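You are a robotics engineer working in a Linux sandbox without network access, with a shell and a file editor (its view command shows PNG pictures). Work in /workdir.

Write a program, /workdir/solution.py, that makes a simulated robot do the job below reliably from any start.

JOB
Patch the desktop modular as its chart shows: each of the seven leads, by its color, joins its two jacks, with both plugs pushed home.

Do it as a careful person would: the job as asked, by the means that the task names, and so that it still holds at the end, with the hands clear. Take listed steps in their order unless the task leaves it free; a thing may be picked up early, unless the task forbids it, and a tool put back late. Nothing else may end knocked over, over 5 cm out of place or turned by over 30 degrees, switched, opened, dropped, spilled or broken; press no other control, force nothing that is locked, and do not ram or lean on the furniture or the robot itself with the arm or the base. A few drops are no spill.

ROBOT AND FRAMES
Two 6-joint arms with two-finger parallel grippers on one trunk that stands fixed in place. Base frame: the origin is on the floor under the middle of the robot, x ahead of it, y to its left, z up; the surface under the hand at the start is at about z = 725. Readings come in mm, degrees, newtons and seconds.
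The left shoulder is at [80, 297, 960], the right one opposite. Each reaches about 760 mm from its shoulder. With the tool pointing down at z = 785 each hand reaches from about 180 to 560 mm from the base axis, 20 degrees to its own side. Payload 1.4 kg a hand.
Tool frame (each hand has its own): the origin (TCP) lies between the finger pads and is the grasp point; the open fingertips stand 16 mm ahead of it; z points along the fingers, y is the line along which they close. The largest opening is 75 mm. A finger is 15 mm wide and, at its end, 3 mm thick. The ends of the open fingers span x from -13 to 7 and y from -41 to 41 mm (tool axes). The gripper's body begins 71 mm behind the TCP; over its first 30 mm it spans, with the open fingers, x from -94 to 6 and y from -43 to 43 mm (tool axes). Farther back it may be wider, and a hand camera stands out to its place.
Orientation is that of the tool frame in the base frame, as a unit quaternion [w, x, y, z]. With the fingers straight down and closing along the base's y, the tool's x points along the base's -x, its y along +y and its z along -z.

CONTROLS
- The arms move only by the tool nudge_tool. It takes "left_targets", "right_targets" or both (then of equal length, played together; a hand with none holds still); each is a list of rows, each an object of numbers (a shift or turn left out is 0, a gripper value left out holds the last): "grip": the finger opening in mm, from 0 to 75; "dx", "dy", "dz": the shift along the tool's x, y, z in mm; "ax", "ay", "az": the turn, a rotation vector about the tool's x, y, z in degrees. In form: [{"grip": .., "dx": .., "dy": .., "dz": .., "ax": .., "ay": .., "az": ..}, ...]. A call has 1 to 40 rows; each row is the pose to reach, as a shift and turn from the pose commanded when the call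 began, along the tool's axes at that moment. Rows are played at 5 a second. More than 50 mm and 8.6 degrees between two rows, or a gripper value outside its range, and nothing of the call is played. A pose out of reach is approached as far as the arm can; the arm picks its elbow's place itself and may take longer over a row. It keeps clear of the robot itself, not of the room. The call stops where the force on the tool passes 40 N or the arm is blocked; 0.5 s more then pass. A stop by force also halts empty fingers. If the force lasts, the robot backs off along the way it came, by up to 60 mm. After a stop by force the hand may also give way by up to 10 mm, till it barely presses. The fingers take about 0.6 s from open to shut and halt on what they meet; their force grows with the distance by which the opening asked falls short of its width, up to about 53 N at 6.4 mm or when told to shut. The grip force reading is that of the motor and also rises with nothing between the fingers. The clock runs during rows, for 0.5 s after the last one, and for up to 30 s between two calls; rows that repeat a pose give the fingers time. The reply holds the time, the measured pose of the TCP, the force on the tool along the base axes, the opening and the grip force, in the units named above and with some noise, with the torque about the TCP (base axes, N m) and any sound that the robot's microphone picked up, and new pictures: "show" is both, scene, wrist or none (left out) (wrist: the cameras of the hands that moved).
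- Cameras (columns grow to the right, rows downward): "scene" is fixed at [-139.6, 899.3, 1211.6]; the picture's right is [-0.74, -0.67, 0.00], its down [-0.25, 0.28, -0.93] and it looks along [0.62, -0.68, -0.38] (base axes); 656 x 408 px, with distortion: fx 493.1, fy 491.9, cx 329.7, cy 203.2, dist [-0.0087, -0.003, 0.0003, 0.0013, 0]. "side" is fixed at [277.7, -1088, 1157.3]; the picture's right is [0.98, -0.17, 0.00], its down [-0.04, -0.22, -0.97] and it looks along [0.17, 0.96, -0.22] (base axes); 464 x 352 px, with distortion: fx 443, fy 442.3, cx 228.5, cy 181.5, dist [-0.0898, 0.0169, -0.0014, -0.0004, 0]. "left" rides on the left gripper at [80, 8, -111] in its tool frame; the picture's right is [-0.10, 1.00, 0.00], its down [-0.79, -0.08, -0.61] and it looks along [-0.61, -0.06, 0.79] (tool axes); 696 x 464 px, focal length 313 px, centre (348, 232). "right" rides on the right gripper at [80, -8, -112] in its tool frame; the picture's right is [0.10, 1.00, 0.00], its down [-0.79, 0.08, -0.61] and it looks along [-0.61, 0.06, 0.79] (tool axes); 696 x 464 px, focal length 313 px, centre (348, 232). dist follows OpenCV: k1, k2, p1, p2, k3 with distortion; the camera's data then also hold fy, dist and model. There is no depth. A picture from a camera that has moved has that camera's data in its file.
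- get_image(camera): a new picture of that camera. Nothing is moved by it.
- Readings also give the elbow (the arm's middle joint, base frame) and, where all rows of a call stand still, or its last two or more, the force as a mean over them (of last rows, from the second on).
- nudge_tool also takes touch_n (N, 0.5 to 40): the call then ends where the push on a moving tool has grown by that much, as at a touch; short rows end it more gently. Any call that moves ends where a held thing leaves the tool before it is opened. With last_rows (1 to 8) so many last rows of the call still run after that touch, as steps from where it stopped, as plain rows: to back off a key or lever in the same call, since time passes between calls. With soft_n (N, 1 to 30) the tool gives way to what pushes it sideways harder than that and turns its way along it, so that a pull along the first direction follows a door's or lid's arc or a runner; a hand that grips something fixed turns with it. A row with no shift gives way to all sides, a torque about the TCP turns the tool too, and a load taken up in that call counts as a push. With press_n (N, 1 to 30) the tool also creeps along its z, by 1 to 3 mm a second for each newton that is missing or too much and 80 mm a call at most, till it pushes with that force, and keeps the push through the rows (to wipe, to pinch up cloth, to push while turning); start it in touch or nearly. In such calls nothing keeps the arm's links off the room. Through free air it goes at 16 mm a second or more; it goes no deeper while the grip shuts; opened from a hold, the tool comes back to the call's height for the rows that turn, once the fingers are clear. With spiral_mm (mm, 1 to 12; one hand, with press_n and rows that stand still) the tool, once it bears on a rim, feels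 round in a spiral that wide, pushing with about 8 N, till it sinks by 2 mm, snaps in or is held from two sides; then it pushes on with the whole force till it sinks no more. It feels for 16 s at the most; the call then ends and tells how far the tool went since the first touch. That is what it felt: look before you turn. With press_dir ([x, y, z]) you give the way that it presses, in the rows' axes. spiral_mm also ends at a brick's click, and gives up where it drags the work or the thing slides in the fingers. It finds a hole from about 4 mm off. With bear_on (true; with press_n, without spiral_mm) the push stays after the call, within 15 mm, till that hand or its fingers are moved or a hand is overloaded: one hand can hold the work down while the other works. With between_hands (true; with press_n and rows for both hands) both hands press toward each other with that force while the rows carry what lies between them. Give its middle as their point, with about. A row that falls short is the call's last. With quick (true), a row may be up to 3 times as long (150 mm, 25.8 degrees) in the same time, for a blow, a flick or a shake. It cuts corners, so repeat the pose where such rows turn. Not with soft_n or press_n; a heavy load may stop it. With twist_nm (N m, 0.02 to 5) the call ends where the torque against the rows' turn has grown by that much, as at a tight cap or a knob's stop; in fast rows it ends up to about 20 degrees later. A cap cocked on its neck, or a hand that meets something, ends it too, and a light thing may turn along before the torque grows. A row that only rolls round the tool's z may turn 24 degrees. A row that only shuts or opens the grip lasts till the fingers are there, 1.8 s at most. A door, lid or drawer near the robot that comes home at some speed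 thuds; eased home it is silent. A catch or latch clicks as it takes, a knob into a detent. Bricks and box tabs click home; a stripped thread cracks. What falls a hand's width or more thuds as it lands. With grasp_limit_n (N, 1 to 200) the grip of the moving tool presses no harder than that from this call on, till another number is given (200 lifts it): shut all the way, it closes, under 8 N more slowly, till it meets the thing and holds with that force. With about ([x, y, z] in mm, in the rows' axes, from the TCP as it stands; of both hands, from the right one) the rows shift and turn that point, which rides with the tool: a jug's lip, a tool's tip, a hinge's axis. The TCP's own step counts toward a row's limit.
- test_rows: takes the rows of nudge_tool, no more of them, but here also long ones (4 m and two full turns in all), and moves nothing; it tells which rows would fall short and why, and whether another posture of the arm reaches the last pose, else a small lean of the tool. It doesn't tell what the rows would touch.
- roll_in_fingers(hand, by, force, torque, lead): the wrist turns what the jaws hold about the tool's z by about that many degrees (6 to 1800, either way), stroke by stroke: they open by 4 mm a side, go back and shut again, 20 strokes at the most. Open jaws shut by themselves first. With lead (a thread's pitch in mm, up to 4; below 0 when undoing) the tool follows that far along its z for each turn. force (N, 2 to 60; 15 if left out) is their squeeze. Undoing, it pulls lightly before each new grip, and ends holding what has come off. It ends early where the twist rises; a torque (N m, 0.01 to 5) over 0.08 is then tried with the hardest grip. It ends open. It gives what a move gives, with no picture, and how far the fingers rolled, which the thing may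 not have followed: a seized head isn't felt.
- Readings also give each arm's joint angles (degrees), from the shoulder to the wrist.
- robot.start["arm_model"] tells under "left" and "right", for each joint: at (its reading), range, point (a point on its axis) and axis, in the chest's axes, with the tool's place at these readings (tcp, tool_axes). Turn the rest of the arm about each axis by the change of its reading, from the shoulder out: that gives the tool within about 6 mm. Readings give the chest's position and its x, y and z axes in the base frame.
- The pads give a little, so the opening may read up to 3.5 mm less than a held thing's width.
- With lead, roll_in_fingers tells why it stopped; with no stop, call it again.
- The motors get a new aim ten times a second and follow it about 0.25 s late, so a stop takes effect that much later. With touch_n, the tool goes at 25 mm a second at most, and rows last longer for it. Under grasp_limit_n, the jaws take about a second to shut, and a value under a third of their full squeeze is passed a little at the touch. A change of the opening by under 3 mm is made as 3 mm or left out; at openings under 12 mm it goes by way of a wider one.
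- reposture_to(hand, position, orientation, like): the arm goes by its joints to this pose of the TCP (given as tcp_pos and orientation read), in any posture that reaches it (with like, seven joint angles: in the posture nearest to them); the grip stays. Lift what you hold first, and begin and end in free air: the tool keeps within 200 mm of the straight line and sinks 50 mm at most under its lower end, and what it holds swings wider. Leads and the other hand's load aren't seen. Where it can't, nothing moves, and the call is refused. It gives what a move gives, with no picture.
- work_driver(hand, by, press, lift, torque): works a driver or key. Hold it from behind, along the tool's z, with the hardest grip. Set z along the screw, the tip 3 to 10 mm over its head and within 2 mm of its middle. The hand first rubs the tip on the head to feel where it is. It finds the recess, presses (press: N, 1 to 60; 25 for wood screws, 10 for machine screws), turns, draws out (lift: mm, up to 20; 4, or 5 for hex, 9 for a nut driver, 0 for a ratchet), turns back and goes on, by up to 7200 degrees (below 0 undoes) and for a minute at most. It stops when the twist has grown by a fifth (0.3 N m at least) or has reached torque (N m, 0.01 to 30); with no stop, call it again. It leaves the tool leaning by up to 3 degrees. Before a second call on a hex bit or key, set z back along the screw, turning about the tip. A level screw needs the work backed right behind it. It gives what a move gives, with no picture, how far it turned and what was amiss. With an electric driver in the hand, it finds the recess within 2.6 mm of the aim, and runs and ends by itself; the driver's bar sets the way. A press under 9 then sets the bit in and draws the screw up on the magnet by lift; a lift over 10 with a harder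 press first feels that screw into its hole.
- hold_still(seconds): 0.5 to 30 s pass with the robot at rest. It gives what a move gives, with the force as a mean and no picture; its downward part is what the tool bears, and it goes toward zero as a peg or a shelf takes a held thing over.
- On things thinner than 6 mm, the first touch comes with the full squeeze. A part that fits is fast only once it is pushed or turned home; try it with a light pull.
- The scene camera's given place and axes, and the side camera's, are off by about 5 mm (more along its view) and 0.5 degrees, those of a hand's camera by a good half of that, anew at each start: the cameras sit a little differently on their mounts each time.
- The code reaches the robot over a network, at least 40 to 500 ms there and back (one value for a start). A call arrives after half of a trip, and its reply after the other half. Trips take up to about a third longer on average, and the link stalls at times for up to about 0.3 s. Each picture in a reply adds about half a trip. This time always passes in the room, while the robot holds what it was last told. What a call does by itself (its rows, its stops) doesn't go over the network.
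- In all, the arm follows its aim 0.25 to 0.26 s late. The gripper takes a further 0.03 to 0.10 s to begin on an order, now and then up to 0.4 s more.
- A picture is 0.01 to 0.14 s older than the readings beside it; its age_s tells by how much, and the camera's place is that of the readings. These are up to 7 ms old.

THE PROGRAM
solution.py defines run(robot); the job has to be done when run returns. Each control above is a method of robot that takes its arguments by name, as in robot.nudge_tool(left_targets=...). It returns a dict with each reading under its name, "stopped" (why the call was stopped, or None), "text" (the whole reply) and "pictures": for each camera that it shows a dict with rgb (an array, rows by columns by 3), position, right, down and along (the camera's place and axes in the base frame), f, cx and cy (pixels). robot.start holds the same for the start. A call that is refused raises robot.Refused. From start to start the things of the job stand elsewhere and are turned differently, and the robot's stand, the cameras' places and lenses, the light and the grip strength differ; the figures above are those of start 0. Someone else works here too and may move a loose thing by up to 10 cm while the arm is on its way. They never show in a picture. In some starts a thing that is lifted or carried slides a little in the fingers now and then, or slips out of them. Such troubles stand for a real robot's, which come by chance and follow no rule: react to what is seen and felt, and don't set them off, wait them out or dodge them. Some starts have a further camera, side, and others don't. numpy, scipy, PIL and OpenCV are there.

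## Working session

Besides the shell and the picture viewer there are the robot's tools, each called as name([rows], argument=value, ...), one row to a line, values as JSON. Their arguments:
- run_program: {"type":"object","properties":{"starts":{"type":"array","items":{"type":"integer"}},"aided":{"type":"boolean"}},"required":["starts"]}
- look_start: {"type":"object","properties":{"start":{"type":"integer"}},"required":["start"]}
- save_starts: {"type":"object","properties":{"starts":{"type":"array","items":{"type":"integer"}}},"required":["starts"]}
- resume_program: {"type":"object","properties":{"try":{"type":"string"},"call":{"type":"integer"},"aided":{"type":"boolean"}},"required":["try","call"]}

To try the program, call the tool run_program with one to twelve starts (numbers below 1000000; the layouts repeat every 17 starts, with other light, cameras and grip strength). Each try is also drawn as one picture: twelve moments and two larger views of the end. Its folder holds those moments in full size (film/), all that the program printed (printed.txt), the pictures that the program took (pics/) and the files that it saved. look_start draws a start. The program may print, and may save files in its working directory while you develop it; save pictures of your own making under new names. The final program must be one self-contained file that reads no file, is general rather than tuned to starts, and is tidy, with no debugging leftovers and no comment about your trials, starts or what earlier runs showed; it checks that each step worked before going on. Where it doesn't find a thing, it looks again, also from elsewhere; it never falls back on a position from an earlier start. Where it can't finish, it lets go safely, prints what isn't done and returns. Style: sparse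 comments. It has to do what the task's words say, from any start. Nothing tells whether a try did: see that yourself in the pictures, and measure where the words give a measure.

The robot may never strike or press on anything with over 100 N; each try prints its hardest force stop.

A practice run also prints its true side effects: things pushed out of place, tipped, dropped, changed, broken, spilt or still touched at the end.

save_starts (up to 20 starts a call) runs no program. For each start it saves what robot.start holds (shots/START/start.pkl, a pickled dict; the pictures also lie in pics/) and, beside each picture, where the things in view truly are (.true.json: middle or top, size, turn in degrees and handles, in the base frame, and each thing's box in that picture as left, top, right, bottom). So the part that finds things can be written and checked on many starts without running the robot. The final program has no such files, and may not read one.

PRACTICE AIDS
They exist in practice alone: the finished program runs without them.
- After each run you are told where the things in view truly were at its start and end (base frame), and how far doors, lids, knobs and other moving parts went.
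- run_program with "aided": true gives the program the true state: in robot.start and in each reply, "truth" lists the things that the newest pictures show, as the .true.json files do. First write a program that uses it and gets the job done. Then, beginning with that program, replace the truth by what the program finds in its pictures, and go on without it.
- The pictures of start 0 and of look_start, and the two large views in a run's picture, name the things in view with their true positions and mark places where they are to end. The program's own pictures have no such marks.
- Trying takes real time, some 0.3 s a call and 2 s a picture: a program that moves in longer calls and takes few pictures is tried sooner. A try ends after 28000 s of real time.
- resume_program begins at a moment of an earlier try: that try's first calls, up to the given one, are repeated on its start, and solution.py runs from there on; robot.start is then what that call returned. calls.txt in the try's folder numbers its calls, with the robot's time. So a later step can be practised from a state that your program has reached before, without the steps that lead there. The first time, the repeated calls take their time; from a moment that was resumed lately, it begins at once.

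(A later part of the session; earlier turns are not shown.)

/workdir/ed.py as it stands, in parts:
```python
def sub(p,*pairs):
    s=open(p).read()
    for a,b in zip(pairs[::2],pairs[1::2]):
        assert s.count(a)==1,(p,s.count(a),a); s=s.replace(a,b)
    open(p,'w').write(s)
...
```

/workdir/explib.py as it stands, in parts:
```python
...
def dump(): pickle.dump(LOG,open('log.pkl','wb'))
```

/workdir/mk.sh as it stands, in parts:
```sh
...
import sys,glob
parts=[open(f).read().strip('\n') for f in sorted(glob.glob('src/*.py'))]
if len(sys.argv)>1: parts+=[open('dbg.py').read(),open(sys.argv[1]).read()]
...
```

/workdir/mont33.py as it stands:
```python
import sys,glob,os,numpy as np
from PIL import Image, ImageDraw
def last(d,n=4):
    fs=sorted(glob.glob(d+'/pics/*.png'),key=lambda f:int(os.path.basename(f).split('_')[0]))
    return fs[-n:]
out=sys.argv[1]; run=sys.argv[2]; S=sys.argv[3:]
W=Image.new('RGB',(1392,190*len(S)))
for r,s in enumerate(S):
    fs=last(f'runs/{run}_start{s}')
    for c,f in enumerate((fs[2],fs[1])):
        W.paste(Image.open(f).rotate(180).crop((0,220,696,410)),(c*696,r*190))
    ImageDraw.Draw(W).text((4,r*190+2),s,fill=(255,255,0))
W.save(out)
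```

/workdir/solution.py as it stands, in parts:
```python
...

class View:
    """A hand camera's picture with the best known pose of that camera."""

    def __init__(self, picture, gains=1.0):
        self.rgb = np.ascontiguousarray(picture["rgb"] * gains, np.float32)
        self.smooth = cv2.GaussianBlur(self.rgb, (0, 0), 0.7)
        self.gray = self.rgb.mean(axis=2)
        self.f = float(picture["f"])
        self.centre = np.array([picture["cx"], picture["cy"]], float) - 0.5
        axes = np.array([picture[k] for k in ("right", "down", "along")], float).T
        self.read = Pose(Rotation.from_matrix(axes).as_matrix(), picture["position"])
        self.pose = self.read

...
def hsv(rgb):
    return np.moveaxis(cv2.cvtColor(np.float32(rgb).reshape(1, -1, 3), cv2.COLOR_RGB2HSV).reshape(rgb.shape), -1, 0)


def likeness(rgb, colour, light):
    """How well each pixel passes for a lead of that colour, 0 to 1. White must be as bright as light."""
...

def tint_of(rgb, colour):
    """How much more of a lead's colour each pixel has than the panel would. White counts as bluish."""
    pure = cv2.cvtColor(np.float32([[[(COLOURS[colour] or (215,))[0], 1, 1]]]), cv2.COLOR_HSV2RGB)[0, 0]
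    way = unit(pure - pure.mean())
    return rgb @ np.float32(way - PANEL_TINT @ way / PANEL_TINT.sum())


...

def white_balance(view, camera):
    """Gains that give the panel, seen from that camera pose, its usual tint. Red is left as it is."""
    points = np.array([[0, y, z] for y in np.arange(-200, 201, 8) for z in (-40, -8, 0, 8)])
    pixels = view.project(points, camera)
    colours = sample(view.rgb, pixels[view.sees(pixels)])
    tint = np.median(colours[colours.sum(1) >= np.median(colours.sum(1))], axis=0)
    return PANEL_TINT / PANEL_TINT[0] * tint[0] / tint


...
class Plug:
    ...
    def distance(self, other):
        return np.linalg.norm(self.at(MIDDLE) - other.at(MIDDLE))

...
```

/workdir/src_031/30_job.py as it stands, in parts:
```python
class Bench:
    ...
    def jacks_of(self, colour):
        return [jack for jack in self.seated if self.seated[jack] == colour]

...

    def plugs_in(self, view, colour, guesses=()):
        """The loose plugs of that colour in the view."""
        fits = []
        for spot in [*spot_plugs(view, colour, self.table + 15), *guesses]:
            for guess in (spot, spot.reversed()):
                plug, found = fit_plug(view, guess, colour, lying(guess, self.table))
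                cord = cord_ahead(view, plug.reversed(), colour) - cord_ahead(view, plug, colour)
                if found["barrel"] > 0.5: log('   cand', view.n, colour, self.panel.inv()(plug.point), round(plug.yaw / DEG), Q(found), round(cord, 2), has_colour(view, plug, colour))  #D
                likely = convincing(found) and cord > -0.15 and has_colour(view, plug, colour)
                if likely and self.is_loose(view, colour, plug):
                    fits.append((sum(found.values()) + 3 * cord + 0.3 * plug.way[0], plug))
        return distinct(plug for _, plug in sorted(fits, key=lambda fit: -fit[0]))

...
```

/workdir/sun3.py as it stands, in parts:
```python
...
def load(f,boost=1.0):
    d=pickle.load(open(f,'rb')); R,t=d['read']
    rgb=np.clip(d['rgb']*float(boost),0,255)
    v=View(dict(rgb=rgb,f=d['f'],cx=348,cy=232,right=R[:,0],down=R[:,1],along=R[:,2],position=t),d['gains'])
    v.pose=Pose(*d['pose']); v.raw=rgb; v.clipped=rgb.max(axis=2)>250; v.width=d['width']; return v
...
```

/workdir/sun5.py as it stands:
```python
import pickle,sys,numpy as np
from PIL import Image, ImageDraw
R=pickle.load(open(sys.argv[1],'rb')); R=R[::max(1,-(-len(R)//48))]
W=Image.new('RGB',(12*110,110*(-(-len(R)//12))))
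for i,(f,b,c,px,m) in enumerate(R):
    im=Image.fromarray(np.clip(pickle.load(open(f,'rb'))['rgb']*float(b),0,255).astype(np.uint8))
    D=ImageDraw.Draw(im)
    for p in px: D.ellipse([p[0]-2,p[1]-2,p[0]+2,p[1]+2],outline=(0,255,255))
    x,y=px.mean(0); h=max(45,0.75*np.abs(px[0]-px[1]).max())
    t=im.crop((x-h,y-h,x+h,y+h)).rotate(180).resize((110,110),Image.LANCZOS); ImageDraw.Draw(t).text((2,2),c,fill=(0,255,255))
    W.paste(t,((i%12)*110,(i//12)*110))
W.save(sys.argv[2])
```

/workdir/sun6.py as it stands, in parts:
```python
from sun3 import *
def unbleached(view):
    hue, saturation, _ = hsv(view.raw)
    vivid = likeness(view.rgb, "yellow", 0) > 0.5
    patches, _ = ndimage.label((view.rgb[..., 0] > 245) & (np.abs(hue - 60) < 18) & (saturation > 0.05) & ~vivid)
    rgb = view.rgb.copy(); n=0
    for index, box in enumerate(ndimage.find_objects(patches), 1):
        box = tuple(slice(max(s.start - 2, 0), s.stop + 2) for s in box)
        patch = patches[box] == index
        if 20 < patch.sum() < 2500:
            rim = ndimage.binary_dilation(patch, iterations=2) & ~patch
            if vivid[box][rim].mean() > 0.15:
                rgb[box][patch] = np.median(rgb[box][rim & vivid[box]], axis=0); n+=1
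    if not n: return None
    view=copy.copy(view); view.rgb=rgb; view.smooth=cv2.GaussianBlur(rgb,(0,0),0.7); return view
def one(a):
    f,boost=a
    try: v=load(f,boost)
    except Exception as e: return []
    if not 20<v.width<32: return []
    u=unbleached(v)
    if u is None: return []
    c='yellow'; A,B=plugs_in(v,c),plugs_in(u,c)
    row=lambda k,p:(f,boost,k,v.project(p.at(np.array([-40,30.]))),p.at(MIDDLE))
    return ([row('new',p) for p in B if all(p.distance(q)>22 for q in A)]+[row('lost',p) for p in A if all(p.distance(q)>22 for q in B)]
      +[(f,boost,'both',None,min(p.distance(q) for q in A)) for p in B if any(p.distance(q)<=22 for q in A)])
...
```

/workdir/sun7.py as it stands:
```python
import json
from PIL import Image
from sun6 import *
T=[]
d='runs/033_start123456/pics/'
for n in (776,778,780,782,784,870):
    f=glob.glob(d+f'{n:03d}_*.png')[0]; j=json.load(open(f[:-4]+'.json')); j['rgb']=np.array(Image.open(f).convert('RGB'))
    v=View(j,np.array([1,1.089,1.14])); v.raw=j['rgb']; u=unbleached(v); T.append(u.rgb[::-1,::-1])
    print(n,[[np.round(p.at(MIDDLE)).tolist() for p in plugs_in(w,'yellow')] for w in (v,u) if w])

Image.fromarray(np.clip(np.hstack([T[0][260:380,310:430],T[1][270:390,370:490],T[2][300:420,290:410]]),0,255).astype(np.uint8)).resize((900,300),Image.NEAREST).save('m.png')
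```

View /workdir/m.png

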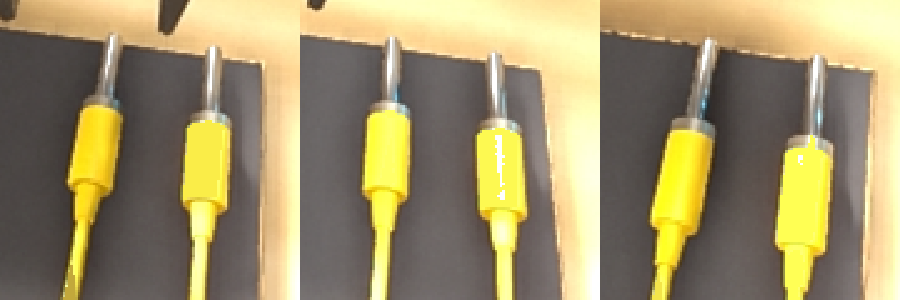

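```bash
cd /workdir && grep -n "def plugs_in" -A14 src/30_job.py | cut -c1-130; grep -ln "def white_balance\|class View" src/*.py; python3 - <<'E'
import glob
from ed import *
fv=[f for f in glob.glob('src/*.py') if 'class View' in open(f).read()][0]
sub(fv,'''        self.rgb = np.ascontiguousarray(picture["rgb"] * gains, np.float32)
''','''        self.raw = picture["rgb"]
        self.rgb = np.ascontiguousarray(self.raw * gains, np.float32)
''')
fc=[f for f in glob.glob('src/*.py') if 'def white_balance' in open(f).read()][0]
sub(fc,'''def tint_of(rgb, colour):''','''def unbleached(view):
    """The view with their colour given back to the patches of yellow things that strong light has bleached."""
    hue, saturation, _ = hsv(view.raw)
    vivid = likeness(view.rgb, "yellow", 0) > 0.5
    patches, _ = ndimage.label((view.raw[..., 0] > 245) & (np.abs(hue - 60) < 18) & (saturation > 0.05) & ~vivid)
    view = copy.copy(view)
    view.rgb = view.rgb.copy()
    for index, box in enumerate(ndimage.find_objects(patches), 1):
        box = tuple(slice(max(s.start - 2, 0), s.stop + 2) for s in box)
        if 20 < (patches[box] == index).sum() < 2500:
            patch = ndimage.binary_fill_holes(patches[box] == index)
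            rim = ndimage.binary_dilation(patch, iterations=2) & ~patch
            if vivid[box][rim].mean() > 0.15:
                view.rgb[box][patch] = np.median(view.rgb[box][rim & vivid[box]], axis=0)
    view.smooth = cv2.GaussianBlur(view.rgb, (0, 0), 0.7)
    return view


def tint_of(rgb, colour):''')
sub('src/30_job.py','''    def plugs_in(self, view, colour, guesses=()):
        """The loose plugs of that colour in the view."""
''','''    def plugs_in(self, view, colour, guesses=()):
        """The loose plugs of that colour in the view."""
        plugs = self.fit_loose(view, colour, guesses)
        if colour == "yellow" and len(plugs) + len(self.jacks_of(colour)) < 2:
            plugs += [plug for plug in self.fit_loose(unbleached(view), colour, guesses)
                      if all(plug.distance(other) > 22 for other in plugs)]
        return plugs

    def fit_loose(self, view, colour, guesses):
''')
E
cp solution.py solution_033.py; ./mk.sh; diff solution_033.py solution.py | grep -c '^[<>]'
sed -i 's/^def unbleached(view):/def unbleached_old(view):/' sun6.py; sed -i 's/^def one(a):/def unbleached(v):\n    u=S.unbleached(v); return None if (u.rgb==v.rgb).all() else u\ndef one(a):/' sun6.py
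export OMP_NUM_THREADS=1 OPENBLAS_NUM_THREADS=1; python3 sun7.py; python3 sun6.py 1.0 'runs/0[23]*/view*.pkl' 1;  python3 sun6.py 1.4 'runs/0[23]*/view*.pkl' 7
python3 - <<'E'
import pickle
for b in ('1.0','1.4'):
    R=pickle.load(open(f'sun_{b}.pkl','rb')); pickle.dump([r for r in R if r[2]=='new'],open(f'new_{b}.pkl','wb'))
E
sed -i 's|//48|//84|' sun5.py; python3 sun5.py new_1.0.pkl m1.png; python3 sun5.py new_1.4.pkl m2.png
```

```text
141:    def plugs_in(self, view, colour, guesses=()):
142-        """The loose plugs of that colour in the view."""
143-        fits = []
144-        for spot in [*spot_plugs(view, colour, self.table + 15), *guesses]:
145-            for guess in (spot, spot.reversed()):
146-                plug, found = fit_plug(view, guess, colour, lying(guess, self.table))
147-                cord = cord_ahead(view, plug.reversed(), colour) - cord_ahead(view, plug, colour)
148-                if found["barrel"] > 0.5: log('   cand', view.n, colour, self.panel.inv()(plug.point), round(plug.yaw / DEG), 
149-                likely = convincing(found) and cord > -0.15 and has_colour(view, plug, colour)
150-                if likely and self.is_loose(view, colour, plug):
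151-                    fits.append((sum(found.values()) + 3 * cord + 0.3 * plug.way[0], plug))
152-        return distinct(plug for _, plug in sorted(fits, key=lambda fit: -fit[0]))
153-
154-    def look_for(self, colours, places, shift=0.0):
155-        """Look at these places, and note the loose plugs of these colours."""
src/00_base.py
src/12_colour.py
28
776 [[[439.0, -151.0, 755.0]], [[439.0, -151.0, 755.0], [441.0, -187.0, 755.0]]]
778 [[[439.0, -147.0, 750.0]], [[439.0, -147.0, 751.0], [442.0, -183.0, 750.0]]]
780 [[[440.0, -155.0, 751.0]], [[440.0, -155.0, 751.0], [443.0, -191.0, 752.0]]]
782 [[[438.0, -144.0, 756.0]], [[438.0, -144.0, 756.0]]]
784 [[[442.0, -143.0, 742.0]], [[442.0, -143.0, 743.0], [445.0, -178.0, 741.0]]]
870 [[[448.0, -165.0, 751.0], [568.0, 209.0, 744.0]], [[447.0, -166.0, 754.0], [568.0, 209.0, 744.0]]]
10369 Counter({'both': 482, 'new': 77, 'lost': 19}) [ 0.11873336  1.80061396 12.43181046]
Still running in the background as job /tmp/bash_jobs.1000/e18e7706d2ad (pid 13281).
```

View /workdir/m1.png

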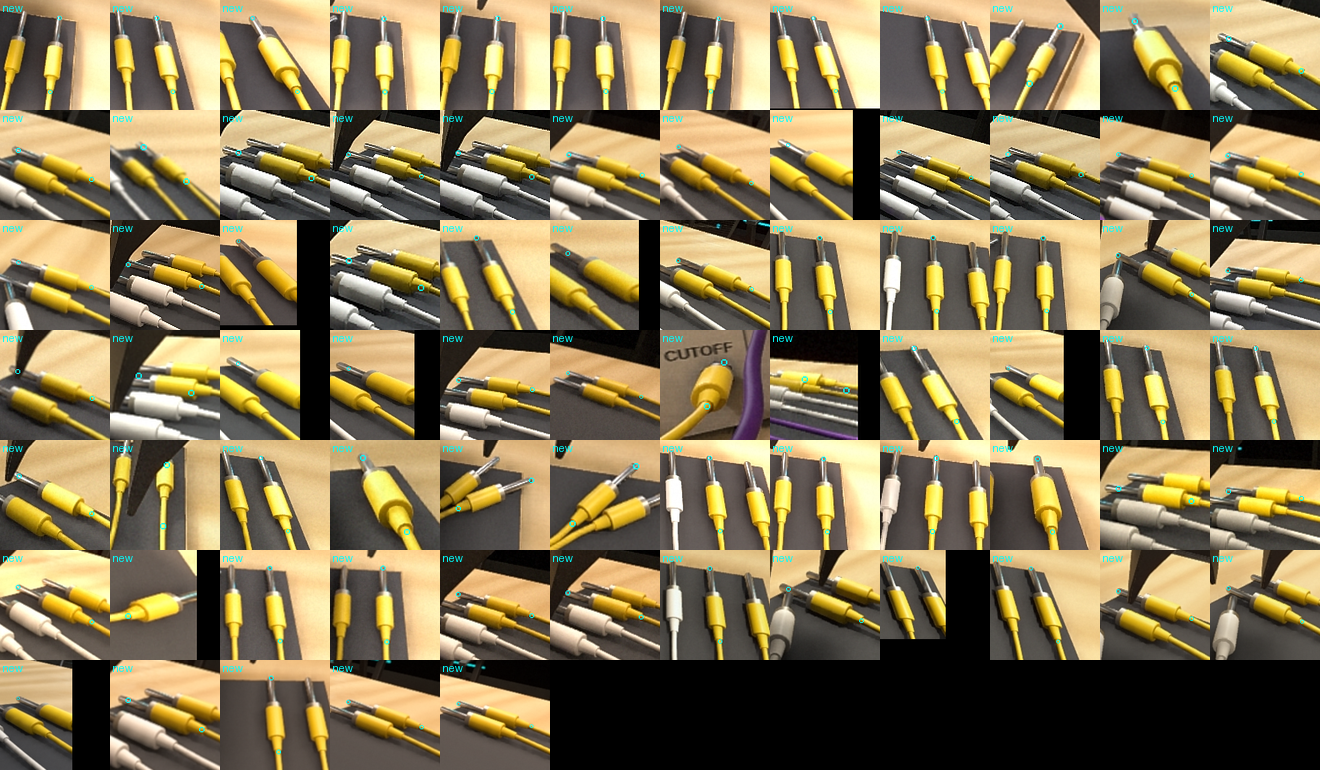

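View /workdir/m2.png

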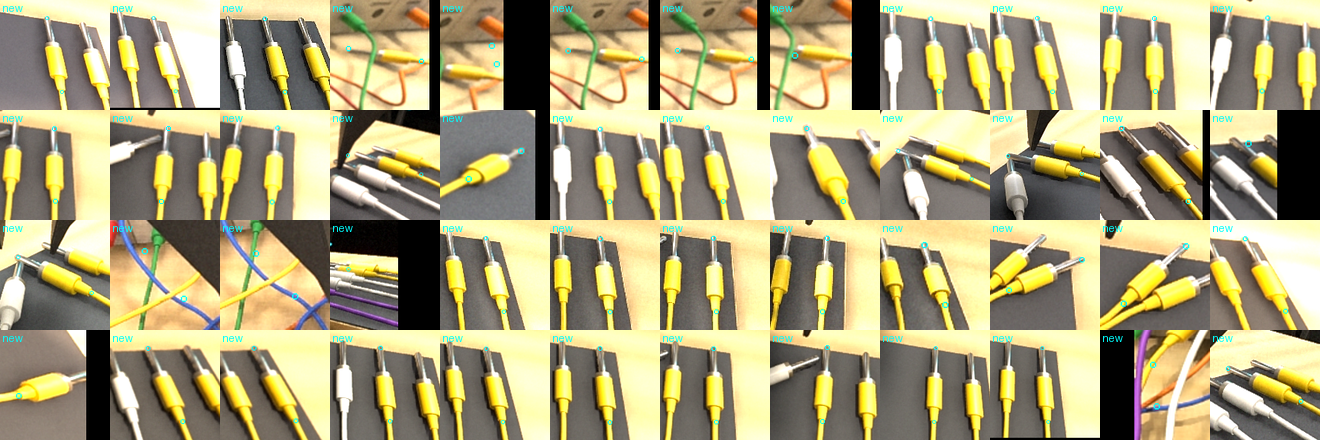

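run_program(starts=[123456,700013,700014,700015,700018,700019,800015,800016,800017,800018,800019,800020])

```text
start 123456: the program ran to its end; ended at 1445 s after 836 calls; force stops 0; side effects: none; picture: runs/034_start123456/film.png
truly, at the start (base frame, mm): red synth lead middle [328.0, 579.0, 740.0]; red synth plug middle [453.0, 591.0, 744.0], turned -93.0 degrees; red synth plug middle [451.0, 554.0, 744.0], turned -93.0 degrees; orange synth lead middle [317.0, 357.0, 740.0]; orange synth plug middle [442.0, 370.0, 744.0], turned -93.0 degrees; orange synth plug middle [440.0, 333.0, 744.0], turned -93.0 degrees; yellow synth lead middle [325.0, -189.0, 740.0]; yellow synth plug middle [448.0, -164.0, 744.0], turned -87.0 degrees; yellow synth plug middle [449.0, -201.0, 744.0], turned -87.0 degrees; green synth lead middle [320.0, 431.0, 740.0]; green synth plug middle [445.0, 443.0, 744.0], turned -93.0 degrees; green synth plug middle [443.0, 407.0, 744.0], turned -93.0 degrees; blue synth lead middle [324.0, 505.0, 740.0]; blue synth plug middle [449.0, 518.0, 744.0], turned -93.0 degrees; blue synth plug middle [447.0, 481.0, 744.0], turned -93.0 degrees; purple synth lead middle [318.0, -41.0, 740.0]
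truly, at the end (base frame, mm): red synth lead middle [424.0, 268.0, 755.0]; red synth plug middle [535.0, 220.0, 759.0], turned -84.0 degrees; red synth plug middle [522.0, 333.0, 801.0], turned -84.0 degrees; orange synth lead middle [451.0, 187.0, 747.0]; orange synth plug middle [550.0, 77.0, 759.0], turned -84.0 degrees; orange synth plug middle [524.0, 315.0, 759.0], turned -83.0 degrees; yellow synth lead middle [431.0, 192.0, 770.0]; yellow synth plug middle [544.0, 125.0, 759.0], turned -84.0 degrees; yellow synth plug middle [528.0, 286.0, 801.0], turned -83.0 degrees; green synth lead middle [418.0, 211.0, 754.0]; green synth plug middle [533.0, 238.0, 801.0], turned -84.0 degrees; green synth plug middle [540.0, 173.0, 759.0], turned -84.0 degrees; blue synth lead middle [452.0, 108.0, 752.0]; blue synth plug middle [556.0, 29.0, 759.0], turned -84.0 degrees; blue synth plug middle [538.0, 190.0, 801.0], turned -83.0 degrees; purple synth lead middle [436.0, 35.0, 758.0]

start 700013: the program ran to its end; ended at 1255 s after 809 calls; force stops 0; side effects: none; picture: runs/034_start700013/film.png
truly, at the start (base frame, mm): red synth lead middle [281.0, 563.0, 740.0]; red synth plug middle [405.0, 577.0, 744.0], turned -92.0 degrees; red synth plug middle [403.0, 540.0, 744.0], turned -92.0 degrees; orange synth lead middle [271.0, 341.0, 740.0]; orange synth plug middle [396.0, 355.0, 744.0], turned -92.0 degrees; orange synth plug middle [395.0, 318.0, 744.0], turned -92.0 degrees; yellow synth lead middle [282.0, -196.0, 740.0]; yellow synth plug middle [406.0, -179.0, 744.0], turned -91.0 degrees; yellow synth plug middle [405.0, -216.0, 744.0], turned -91.0 degrees; green synth lead middle [274.0, 415.0, 740.0]; green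 synth plug middle [399.0, 429.0, 744.0], turned -92.0 degrees; green synth plug middle [397.0, 392.0, 744.0], turned -92.0 degrees; blue synth lead middle [278.0, 489.0, 740.0]; blue synth plug middle [402.0, 503.0, 744.0], turned -92.0 degrees; blue synth plug middle [400.0, 466.0, 744.0], turned -92.0 degrees; purple synth lead middle [284.0, -48.0, 740.0]
truly, at the end (base frame, mm): red synth lead middle [415.0, 334.0, 761.0]; red synth plug middle [519.0, 266.0, 759.0], turned -93.0 degrees; red synth plug middle [524.0, 380.0, 801.0], turned -93.0 degrees; orange synth lead middle [412.0, 247.0, 742.0]; orange synth plug middle [523.0, 362.0, 759.0], turned -92.0 degrees; orange synth plug middle [512.0, 122.0, 759.0], turned -93.0 degrees; yellow synth lead middle [412.0, 254.0, 771.0]; yellow synth plug middle [514.0, 170.0, 759.0], turned -93.0 degrees; yellow synth plug middle [522.0, 332.0, 801.0], turned -93.0 degrees; green synth lead middle [398.0, 264.0, 755.0]; green synth plug middle [520.0, 284.0, 801.0], turned -93.0 degrees; green synth plug middle [515.0, 218.0, 759.0], turned -93.0 degrees; blue synth lead middle [418.0, 167.0, 753.0]; blue synth plug middle [509.0, 74.0, 759.0], turned -93.0 degrees; blue synth plug middle [517.0, 236.0, 801.0], turned -93.0 degrees; purple synth lead middle [392.0, 95.0, 756.0]

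start 700014: the program ran to its end; ended at 1593 s after 858 calls; force stops 0; side effects: none; picture: runs/034_start700014/film.png
truly, at the start (base frame, mm): red synth lead middle [266.0, 531.0, 740.0]; red synth plug middle [389.0, 552.0, 744.0], turned -88.0 degrees; red synth plug middle [390.0, 515.0, 744.0], turned -89.0 degrees; orange synth lead middle [271.0, 309.0, 740.0]; orange synth plug middle [395.0, 330.0, 744.0], turned -88.0 degrees; orange synth plug middle [396.0, 293.0, 744.0], turned -89.0 degrees; yellow synth lead middle [275.0, -246.0, 740.0]; yellow synth plug middle [399.0, -229.0, 744.0], turned -91.0 degrees; yellow synth plug middle [399.0, -266.0, 744.0], turned -91.0 degrees; green synth lead middle [269.0, 382.0, 740.0]; green synth plug middle [393.0, 404.0, 744.0], turned -88.0 degrees; green synth plug middle [394.0, 367.0, 744.0], turned -89.0 degrees; blue synth lead middle [268.0, 456.0, 740.0]; blue synth plug middle [391.0, 478.0, 744.0], turned -88.0 degrees; blue synth plug middle [392.0, 441.0, 744.0], turned -89.0 degrees; purple synth lead middle [277.0, -98.0, 740.0]
truly, at the end (base frame, mm): red synth lead middle [379.0, 231.0, 756.0]; red synth plug middle [488.0, 178.0, 759.0], turned -87.0 degrees; red synth plug middle [481.0, 291.0, 801.0], turned -87.0 degrees; orange synth lead middle [402.0, 149.0, 748.0]; orange synth plug middle [496.0, 34.0, 759.0], turned -87.0 degrees; orange synth plug middle [482.0, 273.0, 759.0], turned -86.0 degrees; yellow synth lead middle [382.0, 155.0, 769.0]; yellow synth plug middle [493.0, 82.0, 759.0], turned -87.0 degrees; yellow synth plug middle [484.0, 243.0, 801.0], turned -87.0 degrees; green synth lead middle [376.0, 162.0, 755.0]; green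 synth plug middle [490.0, 130.0, 759.0], turned -87.0 degrees; green synth plug middle [487.0, 195.0, 801.0], turned -87.0 degrees; blue synth lead middle [400.0, 69.0, 752.0]; blue synth plug middle [499.0, -14.0, 759.0], turned -87.0 degrees; blue synth plug middle [490.0, 147.0, 801.0], turned -87.0 degrees; purple synth lead middle [380.0, -6.0, 756.0]

start 700015: the program ran to its end; ended at 1437 s after 836 calls; force stops 0; side effects: none; picture: runs/034_start700015/film.png
truly, at the start (base frame, mm): red synth lead middle [329.0, 609.0, 740.0]; red synth plug middle [454.0, 622.0, 744.0], turned -93.0 degrees; red synth plug middle [452.0, 585.0, 744.0], turned -93.0 degrees; orange synth lead middle [319.0, 387.0, 740.0]; orange synth plug middle [444.0, 400.0, 744.0], turned -93.0 degrees; orange synth plug middle [442.0, 363.0, 744.0], turned -93.0 degrees; yellow synth lead middle [322.0, -142.0, 740.0]; yellow synth plug middle [447.0, -128.0, 744.0], turned -92.0 degrees; yellow synth plug middle [445.0, -165.0, 744.0], turned -92.0 degrees; green synth lead middle [323.0, 461.0, 740.0]; green synth plug middle [447.0, 474.0, 744.0], turned -93.0 degrees; green synth plug middle [446.0, 437.0, 744.0], turned -93.0 degrees; blue synth lead middle [326.0, 535.0, 740.0]; blue synth plug middle [451.0, 548.0, 744.0], turned -93.0 degrees; blue synth plug middle [449.0, 511.0, 744.0], turned -93.0 degrees; purple synth lead middle [328.0, 6.0, 740.0]
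truly, at the end (base frame, mm): red synth lead middle [427.0, 362.0, 761.0]; red synth plug middle [538.0, 313.0, 759.0], turned -86.0 degrees; red synth plug middle [529.0, 427.0, 801.0], turned -85.0 degrees; orange synth lead middle [435.0, 281.0, 741.0]; orange synth plug middle [530.0, 409.0, 759.0], turned -85.0 degrees; orange synth plug middle [549.0, 170.0, 759.0], turned -86.0 degrees; yellow synth lead middle [432.0, 286.0, 772.0]; yellow synth plug middle [545.0, 217.0, 759.0], turned -86.0 degrees; yellow synth plug middle [533.0, 379.0, 801.0], turned -85.0 degrees; green synth lead middle [419.0, 295.0, 755.0]; green synth plug middle [536.0, 331.0, 801.0], turned -85.0 degrees; green synth plug middle [542.0, 265.0, 759.0], turned -85.0 degrees; blue synth lead middle [451.0, 203.0, 753.0]; blue synth plug middle [553.0, 122.0, 759.0], turned -86.0 degrees; blue synth plug middle [540.0, 283.0, 801.0], turned -85.0 degrees; purple synth lead middle [434.0, 127.0, 755.0]

start 700018: the program ran to its end; ended at 1334 s after 870 calls; force stops 0; side effects: none; picture: runs/034_start700018/film.png
truly, at the start (base frame, mm): red synth lead middle [284.0, 530.0, 740.0]; red synth plug middle [408.0, 550.0, 744.0], turned -89.0 degrees; red synth plug middle [408.0, 513.0, 744.0], turned -89.0 degrees; orange synth lead middle [288.0, 308.0, 740.0]; orange synth plug middle [412.0, 328.0, 744.0], turned -89.0 degrees; orange synth plug middle [413.0, 291.0, 744.0], turned -89.0 degrees; yellow synth lead middle [279.0, -253.0, 740.0]; yellow synth plug middle [403.0, -232.0, 744.0], turned -89.0 degrees; yellow synth plug middle [404.0, -269.0, 744.0], turned -89.0 degrees; green synth lead middle [287.0, 382.0, 740.0]; green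 synth plug middle [411.0, 402.0, 744.0], turned -89.0 degrees; green synth plug middle [411.0, 365.0, 744.0], turned -89.0 degrees; blue synth lead middle [286.0, 455.0, 740.0]; blue synth plug middle [409.0, 476.0, 744.0], turned -89.0 degrees; blue synth plug middle [410.0, 439.0, 744.0], turned -89.0 degrees; purple synth lead middle [276.0, -105.0, 740.0]
truly, at the end (base frame, mm): red synth lead middle [392.0, 260.0, 759.0]; red synth plug middle [496.0, 193.0, 759.0], turned -93.0 degrees; red synth plug middle [501.0, 306.0, 801.0], turned -93.0 degrees; orange synth lead middle [410.0, 173.0, 746.0]; orange synth plug middle [489.0, 49.0, 759.0], turned -93.0 degrees; orange synth plug middle [500.0, 288.0, 759.0], turned -92.0 degrees; yellow synth lead middle [385.0, 178.0, 768.0]; yellow synth plug middle [491.0, 97.0, 759.0], turned -93.0 degrees; yellow synth plug middle [498.0, 259.0, 801.0], turned -93.0 degrees; green synth lead middle [377.0, 198.0, 757.0]; green synth plug middle [496.0, 211.0, 801.0], turned -93.0 degrees; green synth plug middle [493.0, 145.0, 759.0], turned -93.0 degrees; blue synth lead middle [396.0, 94.0, 752.0]; blue synth plug middle [487.0, 1.0, 759.0], turned -93.0 degrees; blue synth plug middle [494.0, 163.0, 801.0], turned -92.0 degrees; purple synth lead middle [369.0, 22.0, 756.0]

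start 700019: the program ran to its end; ended at 1332 s after 851 calls; force stops 0; side effects: none; picture: runs/034_start700019/film.png
truly, at the start (base frame, mm): red synth lead middle [270.0, 611.0, 740.0]; red synth plug middle [393.0, 634.0, 744.0], turned -88.0 degrees; red synth plug middle [394.0, 597.0, 744.0], turned -88.0 degrees; orange synth lead middle [277.0, 389.0, 740.0]; orange synth plug middle [400.0, 412.0, 744.0], turned -88.0 degrees; orange synth plug middle [401.0, 375.0, 744.0], turned -88.0 degrees; yellow synth lead middle [279.0, -133.0, 740.0]; yellow synth plug middle [404.0, -115.0, 744.0], turned -90.0 degrees; yellow synth plug middle [403.0, -152.0, 744.0], turned -90.0 degrees; green synth lead middle [274.0, 463.0, 740.0]; green synth plug middle [398.0, 486.0, 744.0], turned -88.0 degrees; green synth plug middle [399.0, 449.0, 744.0], turned -88.0 degrees; blue synth lead middle [272.0, 537.0, 740.0]; blue synth plug middle [395.0, 560.0, 744.0], turned -88.0 degrees; blue synth plug middle [397.0, 523.0, 744.0], turned -88.0 degrees; purple synth lead middle [281.0, 15.0, 740.0]
truly, at the end (base frame, mm): red synth lead middle [379.0, 332.0, 757.0]; red synth plug middle [483.0, 266.0, 759.0], turned -92.0 degrees; red synth plug middle [486.0, 380.0, 801.0], turned -92.0 degrees; orange synth lead middle [397.0, 246.0, 746.0]; orange synth plug middle [478.0, 122.0, 759.0], turned -92.0 degrees; orange synth plug middle [486.0, 362.0, 759.0], turned -91.0 degrees; yellow synth lead middle [376.0, 252.0, 769.0]; yellow synth plug middle [480.0, 170.0, 759.0], turned -92.0 degrees; yellow synth plug middle [485.0, 332.0, 801.0], turned -92.0 degrees; green synth lead middle [363.0, 259.0, 755.0]; green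 synth plug middle [483.0, 284.0, 801.0], turned -92.0 degrees; green synth plug middle [481.0, 218.0, 759.0], turned -92.0 degrees; blue synth lead middle [384.0, 166.0, 753.0]; blue synth plug middle [476.0, 74.0, 759.0], turned -92.0 degrees; blue synth plug middle [481.0, 236.0, 801.0], turned -91.0 degrees; purple synth lead middle [359.0, 94.0, 756.0]

start 800015: the program ran to its end; ended at 1402 s after 830 calls; force stops 0; side effects: none; picture: runs/034_start800015/film.png
truly, at the start (base frame, mm): red synth lead middle [285.0, 570.0, 740.0]; red synth plug middle [409.0, 589.0, 744.0], turned -90.0 degrees; red synth plug middle [409.0, 551.0, 744.0], turned -90.0 degrees; orange synth lead middle [284.0, 348.0, 740.0]; orange synth plug middle [408.0, 366.0, 744.0], turned -90.0 degrees; orange synth plug middle [408.0, 330.0, 744.0], turned -90.0 degrees; yellow synth lead middle [276.0, -204.0, 740.0]; yellow synth plug middle [399.0, -182.0, 744.0], turned -88.0 degrees; yellow synth plug middle [400.0, -219.0, 744.0], turned -88.0 degrees; green synth lead middle [284.0, 422.0, 740.0]; green synth plug middle [408.0, 440.0, 744.0], turned -90.0 degrees; green synth plug middle [408.0, 404.0, 744.0], turned -90.0 degrees; blue synth lead middle [285.0, 496.0, 740.0]; blue synth plug middle [409.0, 515.0, 744.0], turned -90.0 degrees; blue synth plug middle [409.0, 477.0, 744.0], turned -90.0 degrees; purple synth lead middle [271.0, -57.0, 740.0]
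truly, at the end (base frame, mm): red synth lead middle [369.0, 314.0, 760.0]; red synth plug middle [477.0, 257.0, 759.0], turned -89.0 degrees; red synth plug middle [474.0, 371.0, 801.0], turned -88.0 degrees; orange synth lead middle [373.0, 230.0, 741.0]; orange synth plug middle [475.0, 353.0, 759.0], turned -88.0 degrees; orange synth plug middle [481.0, 114.0, 759.0], turned -89.0 degrees; yellow synth lead middle [371.0, 236.0, 771.0]; yellow synth plug middle [480.0, 161.0, 759.0], turned -88.0 degrees; yellow synth plug middle [476.0, 323.0, 801.0], turned -88.0 degrees; green synth lead middle [358.0, 246.0, 755.0]; green synth plug middle [477.0, 275.0, 801.0], turned -88.0 degrees; green synth plug middle [478.0, 209.0, 759.0], turned -88.0 degrees; blue synth lead middle [385.0, 151.0, 753.0]; blue synth plug middle [482.0, 66.0, 759.0], turned -89.0 degrees; blue synth plug middle [478.0, 227.0, 801.0], turned -88.0 degrees; purple synth lead middle [364.0, 77.0, 755.0]

start 800016: the program ran to its end; ended at 1356 s after 839 calls; force stops 0; side effects: none; picture: runs/034_start800016/film.png
truly, at the start (base frame, mm): red synth lead middle [288.0, 571.0, 740.0]; red synth plug middle [412.0, 589.0, 744.0], turned -90.0 degrees; red synth plug middle [412.0, 552.0, 744.0], turned -90.0 degrees; orange synth lead middle [288.0, 349.0, 740.0]; orange synth plug middle [412.0, 367.0, 744.0], turned -90.0 degrees; orange synth plug middle [412.0, 331.0, 744.0], turned -90.0 degrees; yellow synth lead middle [280.0, -192.0, 740.0]; yellow synth plug middle [404.0, -169.0, 744.0], turned -88.0 degrees; yellow synth plug middle [405.0, -206.0, 744.0], turned -88.0 degrees; green synth lead middle [288.0, 423.0, 740.0]; green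 synth plug middle [412.0, 441.0, 744.0], turned -90.0 degrees; green synth plug middle [412.0, 405.0, 744.0], turned -90.0 degrees; blue synth lead middle [288.0, 497.0, 740.0]; blue synth plug middle [412.0, 516.0, 744.0], turned -90.0 degrees; blue synth plug middle [412.0, 478.0, 744.0], turned -90.0 degrees; purple synth lead middle [275.0, -44.0, 740.0]
truly, at the end (base frame, mm): red synth lead middle [368.0, 287.0, 756.0]; red synth plug middle [478.0, 237.0, 759.0], turned -85.0 degrees; red synth plug middle [468.0, 351.0, 801.0], turned -84.0 degrees; orange synth lead middle [376.0, 204.0, 740.0]; orange synth plug middle [469.0, 333.0, 759.0], turned -84.0 degrees; orange synth plug middle [492.0, 94.0, 759.0], turned -85.0 degrees; yellow synth lead middle [374.0, 210.0, 769.0]; yellow synth plug middle [487.0, 142.0, 759.0], turned -85.0 degrees; yellow synth plug middle [472.0, 303.0, 801.0], turned -85.0 degrees; green synth lead middle [360.0, 218.0, 755.0]; green synth plug middle [477.0, 255.0, 801.0], turned -85.0 degrees; green synth plug middle [483.0, 189.0, 759.0], turned -85.0 degrees; blue synth lead middle [393.0, 126.0, 753.0]; blue synth plug middle [496.0, 46.0, 759.0], turned -85.0 degrees; blue synth plug middle [481.0, 207.0, 801.0], turned -84.0 degrees; purple synth lead middle [377.0, 50.0, 755.0]

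start 800017: the program ran to its end; ended at 1451 s after 850 calls; force stops 0; side effects: none; picture: runs/034_start800017/film.png
truly, at the start (base frame, mm): red synth lead middle [285.0, 570.0, 740.0]; red synth plug middle [410.0, 581.0, 744.0], turned -94.0 degrees; red synth plug middle [407.0, 544.0, 744.0], turned -94.0 degrees; orange synth lead middle [271.0, 348.0, 740.0]; orange synth plug middle [396.0, 359.0, 744.0], turned -94.0 degrees; orange synth plug middle [393.0, 322.0, 744.0], turned -94.0 degrees; yellow synth lead middle [283.0, -183.0, 740.0]; yellow synth plug middle [407.0, -167.0, 744.0], turned -91.0 degrees; yellow synth plug middle [406.0, -204.0, 744.0], turned -91.0 degrees; green synth lead middle [275.0, 422.0, 740.0]; green synth plug middle [400.0, 433.0, 744.0], turned -94.0 degrees; green synth plug middle [398.0, 396.0, 744.0], turned -94.0 degrees; blue synth lead middle [280.0, 496.0, 740.0]; blue synth plug middle [405.0, 507.0, 744.0], turned -94.0 degrees; blue synth plug middle [403.0, 470.0, 744.0], turned -94.0 degrees; purple synth lead middle [286.0, -35.0, 740.0]
truly, at the end (base frame, mm): red synth lead middle [381.0, 287.0, 756.0]; red synth plug middle [486.0, 225.0, 759.0], turned -90.0 degrees; red synth plug middle [486.0, 339.0, 801.0], turned -90.0 degrees; orange synth lead middle [401.0, 202.0, 746.0]; orange synth plug middle [485.0, 81.0, 759.0], turned -91.0 degrees; orange synth plug middle [486.0, 321.0, 759.0], turned -90.0 degrees; yellow synth lead middle [381.0, 208.0, 769.0]; yellow synth plug middle [486.0, 129.0, 759.0], turned -90.0 degrees; yellow synth plug middle [486.0, 291.0, 801.0], turned -90.0 degrees; green synth lead middle [366.0, 216.0, 755.0]; green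 synth plug middle [486.0, 243.0, 801.0], turned -90.0 degrees; green synth plug middle [485.0, 177.0, 759.0], turned -90.0 degrees; blue synth lead middle [391.0, 122.0, 752.0]; blue synth plug middle [485.0, 33.0, 759.0], turned -91.0 degrees; blue synth plug middle [486.0, 195.0, 801.0], turned -90.0 degrees; purple synth lead middle [366.0, 48.0, 756.0]

start 800018: the program ran to its end; ended at 1445 s after 838 calls; force stops 0; side effects: none; picture: runs/034_start800018/film.png
truly, at the start (base frame, mm): red synth lead middle [338.0, 571.0, 740.0]; red synth plug middle [462.0, 589.0, 744.0], turned -90.0 degrees; red synth plug middle [462.0, 552.0, 744.0], turned -90.0 degrees; orange synth lead middle [338.0, 349.0, 740.0]; orange synth plug middle [462.0, 367.0, 744.0], turned -90.0 degrees; orange synth plug middle [462.0, 330.0, 744.0], turned -90.0 degrees; yellow synth lead middle [338.0, -194.0, 740.0]; yellow synth plug middle [462.0, -176.0, 744.0], turned -90.0 degrees; yellow synth plug middle [462.0, -213.0, 744.0], turned -90.0 degrees; green synth lead middle [338.0, 423.0, 740.0]; green synth plug middle [462.0, 441.0, 744.0], turned -90.0 degrees; green synth plug middle [462.0, 404.0, 744.0], turned -90.0 degrees; blue synth lead middle [338.0, 497.0, 740.0]; blue synth plug middle [462.0, 515.0, 744.0], turned -90.0 degrees; blue synth plug middle [462.0, 478.0, 744.0], turned -90.0 degrees; purple synth lead middle [338.0, -46.0, 740.0]
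truly, at the end (base frame, mm): red synth lead middle [421.0, 287.0, 756.0]; red synth plug middle [525.0, 222.0, 759.0], turned -91.0 degrees; red synth plug middle [527.0, 336.0, 801.0], turned -91.0 degrees; orange synth lead middle [441.0, 200.0, 745.0]; orange synth plug middle [524.0, 78.0, 759.0], turned -91.0 degrees; orange synth plug middle [527.0, 318.0, 759.0], turned -91.0 degrees; yellow synth lead middle [420.0, 207.0, 767.0]; yellow synth plug middle [524.0, 126.0, 759.0], turned -91.0 degrees; yellow synth plug middle [527.0, 288.0, 801.0], turned -91.0 degrees; green synth lead middle [406.0, 214.0, 755.0]; green synth plug middle [526.0, 240.0, 801.0], turned -91.0 degrees; green synth plug middle [525.0, 174.0, 759.0], turned -91.0 degrees; blue synth lead middle [430.0, 121.0, 752.0]; blue synth plug middle [523.0, 30.0, 759.0], turned -91.0 degrees; blue synth plug middle [526.0, 192.0, 801.0], turned -91.0 degrees; purple synth lead middle [405.0, 47.0, 756.0]

start 800019: the program ran to its end; ended at 1456 s after 857 calls; force stops 0; side effects: none; picture: runs/034_start800019/film.png
truly, at the start (base frame, mm): red synth lead middle [281.0, 467.0, 740.0]; red synth plug middle [405.0, 488.0, 744.0], turned -89.0 degrees; red synth plug middle [405.0, 450.0, 744.0], turned -89.0 degrees; orange synth lead middle [285.0, 245.0, 740.0]; orange synth plug middle [408.0, 265.0, 744.0], turned -89.0 degrees; orange synth plug middle [409.0, 229.0, 744.0], turned -89.0 degrees; yellow synth lead middle [268.0, -294.0, 740.0]; yellow synth plug middle [392.0, -273.0, 744.0], turned -89.0 degrees; yellow synth plug middle [392.0, -310.0, 744.0], turned -89.0 degrees; green synth lead middle [283.0, 319.0, 740.0]; green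 synth plug middle [407.0, 339.0, 744.0], turned -89.0 degrees; green synth plug middle [408.0, 303.0, 744.0], turned -89.0 degrees; blue synth lead middle [282.0, 393.0, 740.0]; blue synth plug middle [406.0, 414.0, 744.0], turned -89.0 degrees; blue synth plug middle [407.0, 376.0, 744.0], turned -89.0 degrees; purple synth lead middle [266.0, -146.0, 740.0]
truly, at the end (base frame, mm): red synth lead middle [408.0, 215.0, 761.0]; red synth plug middle [509.0, 143.0, 759.0], turned -95.0 degrees; red synth plug middle [518.0, 256.0, 801.0], turned -95.0 degrees; orange synth lead middle [402.0, 128.0, 741.0]; orange synth plug middle [517.0, 238.0, 759.0], turned -95.0 degrees; orange synth plug middle [497.0, -1.0, 759.0], turned -95.0 degrees; yellow synth lead middle [401.0, 134.0, 770.0]; yellow synth plug middle [501.0, 47.0, 759.0], turned -95.0 degrees; yellow synth plug middle [514.0, 208.0, 801.0], turned -95.0 degrees; green synth lead middle [389.0, 145.0, 755.0]; green synth plug middle [510.0, 160.0, 801.0], turned -95.0 degrees; green synth plug middle [505.0, 95.0, 759.0], turned -95.0 degrees; blue synth lead middle [405.0, 47.0, 753.0]; blue synth plug middle [493.0, -49.0, 759.0], turned -95.0 degrees; blue synth plug middle [506.0, 113.0, 801.0], turned -95.0 degrees; purple synth lead middle [376.0, -23.0, 756.0]

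start 800020: the program ran to its end; ended at 1369 s after 865 calls; force stops 0; side effects: none; picture: runs/034_start800020/film.png
truly, at the start (base frame, mm): red synth lead middle [332.0, 568.0, 740.0]; red synth plug middle [457.0, 583.0, 744.0], turned -92.0 degrees; red synth plug middle [455.0, 545.0, 744.0], turned -92.0 degrees; orange synth lead middle [326.0, 346.0, 740.0]; orange synth plug middle [450.0, 360.0, 744.0], turned -92.0 degrees; orange synth plug middle [449.0, 324.0, 744.0], turned -92.0 degrees; yellow synth lead middle [338.0, -194.0, 740.0]; yellow synth plug middle [462.0, -176.0, 744.0], turned -90.0 degrees; yellow synth plug middle [462.0, -212.0, 744.0], turned -90.0 degrees; green synth lead middle [328.0, 420.0, 740.0]; green synth plug middle [452.0, 434.0, 744.0], turned -92.0 degrees; green synth plug middle [451.0, 398.0, 744.0], turned -92.0 degrees; blue synth lead middle [330.0, 494.0, 740.0]; blue synth plug middle [454.0, 509.0, 744.0], turned -92.0 degrees; blue synth plug middle [453.0, 472.0, 744.0], turned -92.0 degrees; purple synth lead middle [338.0, -46.0, 740.0]
truly, at the end (base frame, mm): red synth lead middle [434.0, 326.0, 761.0]; red synth plug middle [546.0, 277.0, 759.0], turned -85.0 degrees; red synth plug middle [536.0, 391.0, 801.0], turned -84.0 degrees; orange synth lead middle [444.0, 244.0, 741.0]; orange synth plug middle [538.0, 373.0, 759.0], turned -84.0 degrees; orange synth plug middle [560.0, 134.0, 759.0], turned -85.0 degrees; yellow synth lead middle [441.0, 248.0, 772.0]; yellow synth plug middle [556.0, 182.0, 759.0], turned -85.0 degrees; yellow synth plug middle [541.0, 343.0, 801.0], turned -85.0 degrees; green synth lead middle [428.0, 259.0, 756.0]; green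 synth plug middle [545.0, 295.0, 801.0], turned -85.0 degrees; green synth plug middle [552.0, 230.0, 759.0], turned -85.0 degrees; blue synth lead middle [462.0, 166.0, 753.0]; blue synth plug middle [565.0, 86.0, 759.0], turned -85.0 degrees; blue synth plug middle [550.0, 247.0, 801.0], turned -84.0 degrees; purple synth lead middle [446.0, 90.0, 756.0]
```

```bash
cd /workdir; cp -r src src_034; for d in runs/034_*; do echo "$d: $(ls $d/pics | grep -c png) pics: $(head -c 300 $d/printed.txt)"; done; cmp solution.py runs/034_start700013/solution.py && echo same; grep -n "log(\|#D\| Q(\|open(" solution.py; awk 'length>120' solution.py | wc -l; python3 mont33.py m1.png 034 123456 700013 700014 700015 700018 700019; python3 mont33.py m2.png 034 800015 800016 800017 800018 800019 800020
python3 - <<'E'
import glob,os
# between two pictures of a held plug more than the usual three: a repeated go at the jack
for d in sorted(glob.glob('runs/034_*')):
    n=sorted(int(os.path.basename(f).split('_')[0]) for f in glob.glob(d+'/pics/*.png'))
    g=[b-a for a,b in zip(n,n[1:])]
    print(d[9:],[n[i] for i in range(len(g)-1) if g[i]>=9 and g[i+1]>=9])
E
```

```text
runs/034_start123456: 125 pics: 
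runs/034_start700013: 123 pics: 
runs/034_start700014: 128 pics: 
runs/034_start700015: 123 pics: 
runs/034_start700018: 128 pics: 
runs/034_start700019: 124 pics: 
runs/034_start800015: 124 pics: 
runs/034_start800016: 125 pics: 
runs/034_start800017: 124 pics: 
runs/034_start800018: 124 pics: 
runs/034_start800019: 128 pics: 
runs/034_start800020: 128 pics: 
same
560:    shading = relative_slopes(np.log(view.smooth + 15), 0.04)
0
start123456 [766]
start700013 []
start700014 []
start700015 []
start700018 []
start700019 []
start800015 []
start800016 []
start800017 []
start800018 []
start800019 []
start800020 []
```

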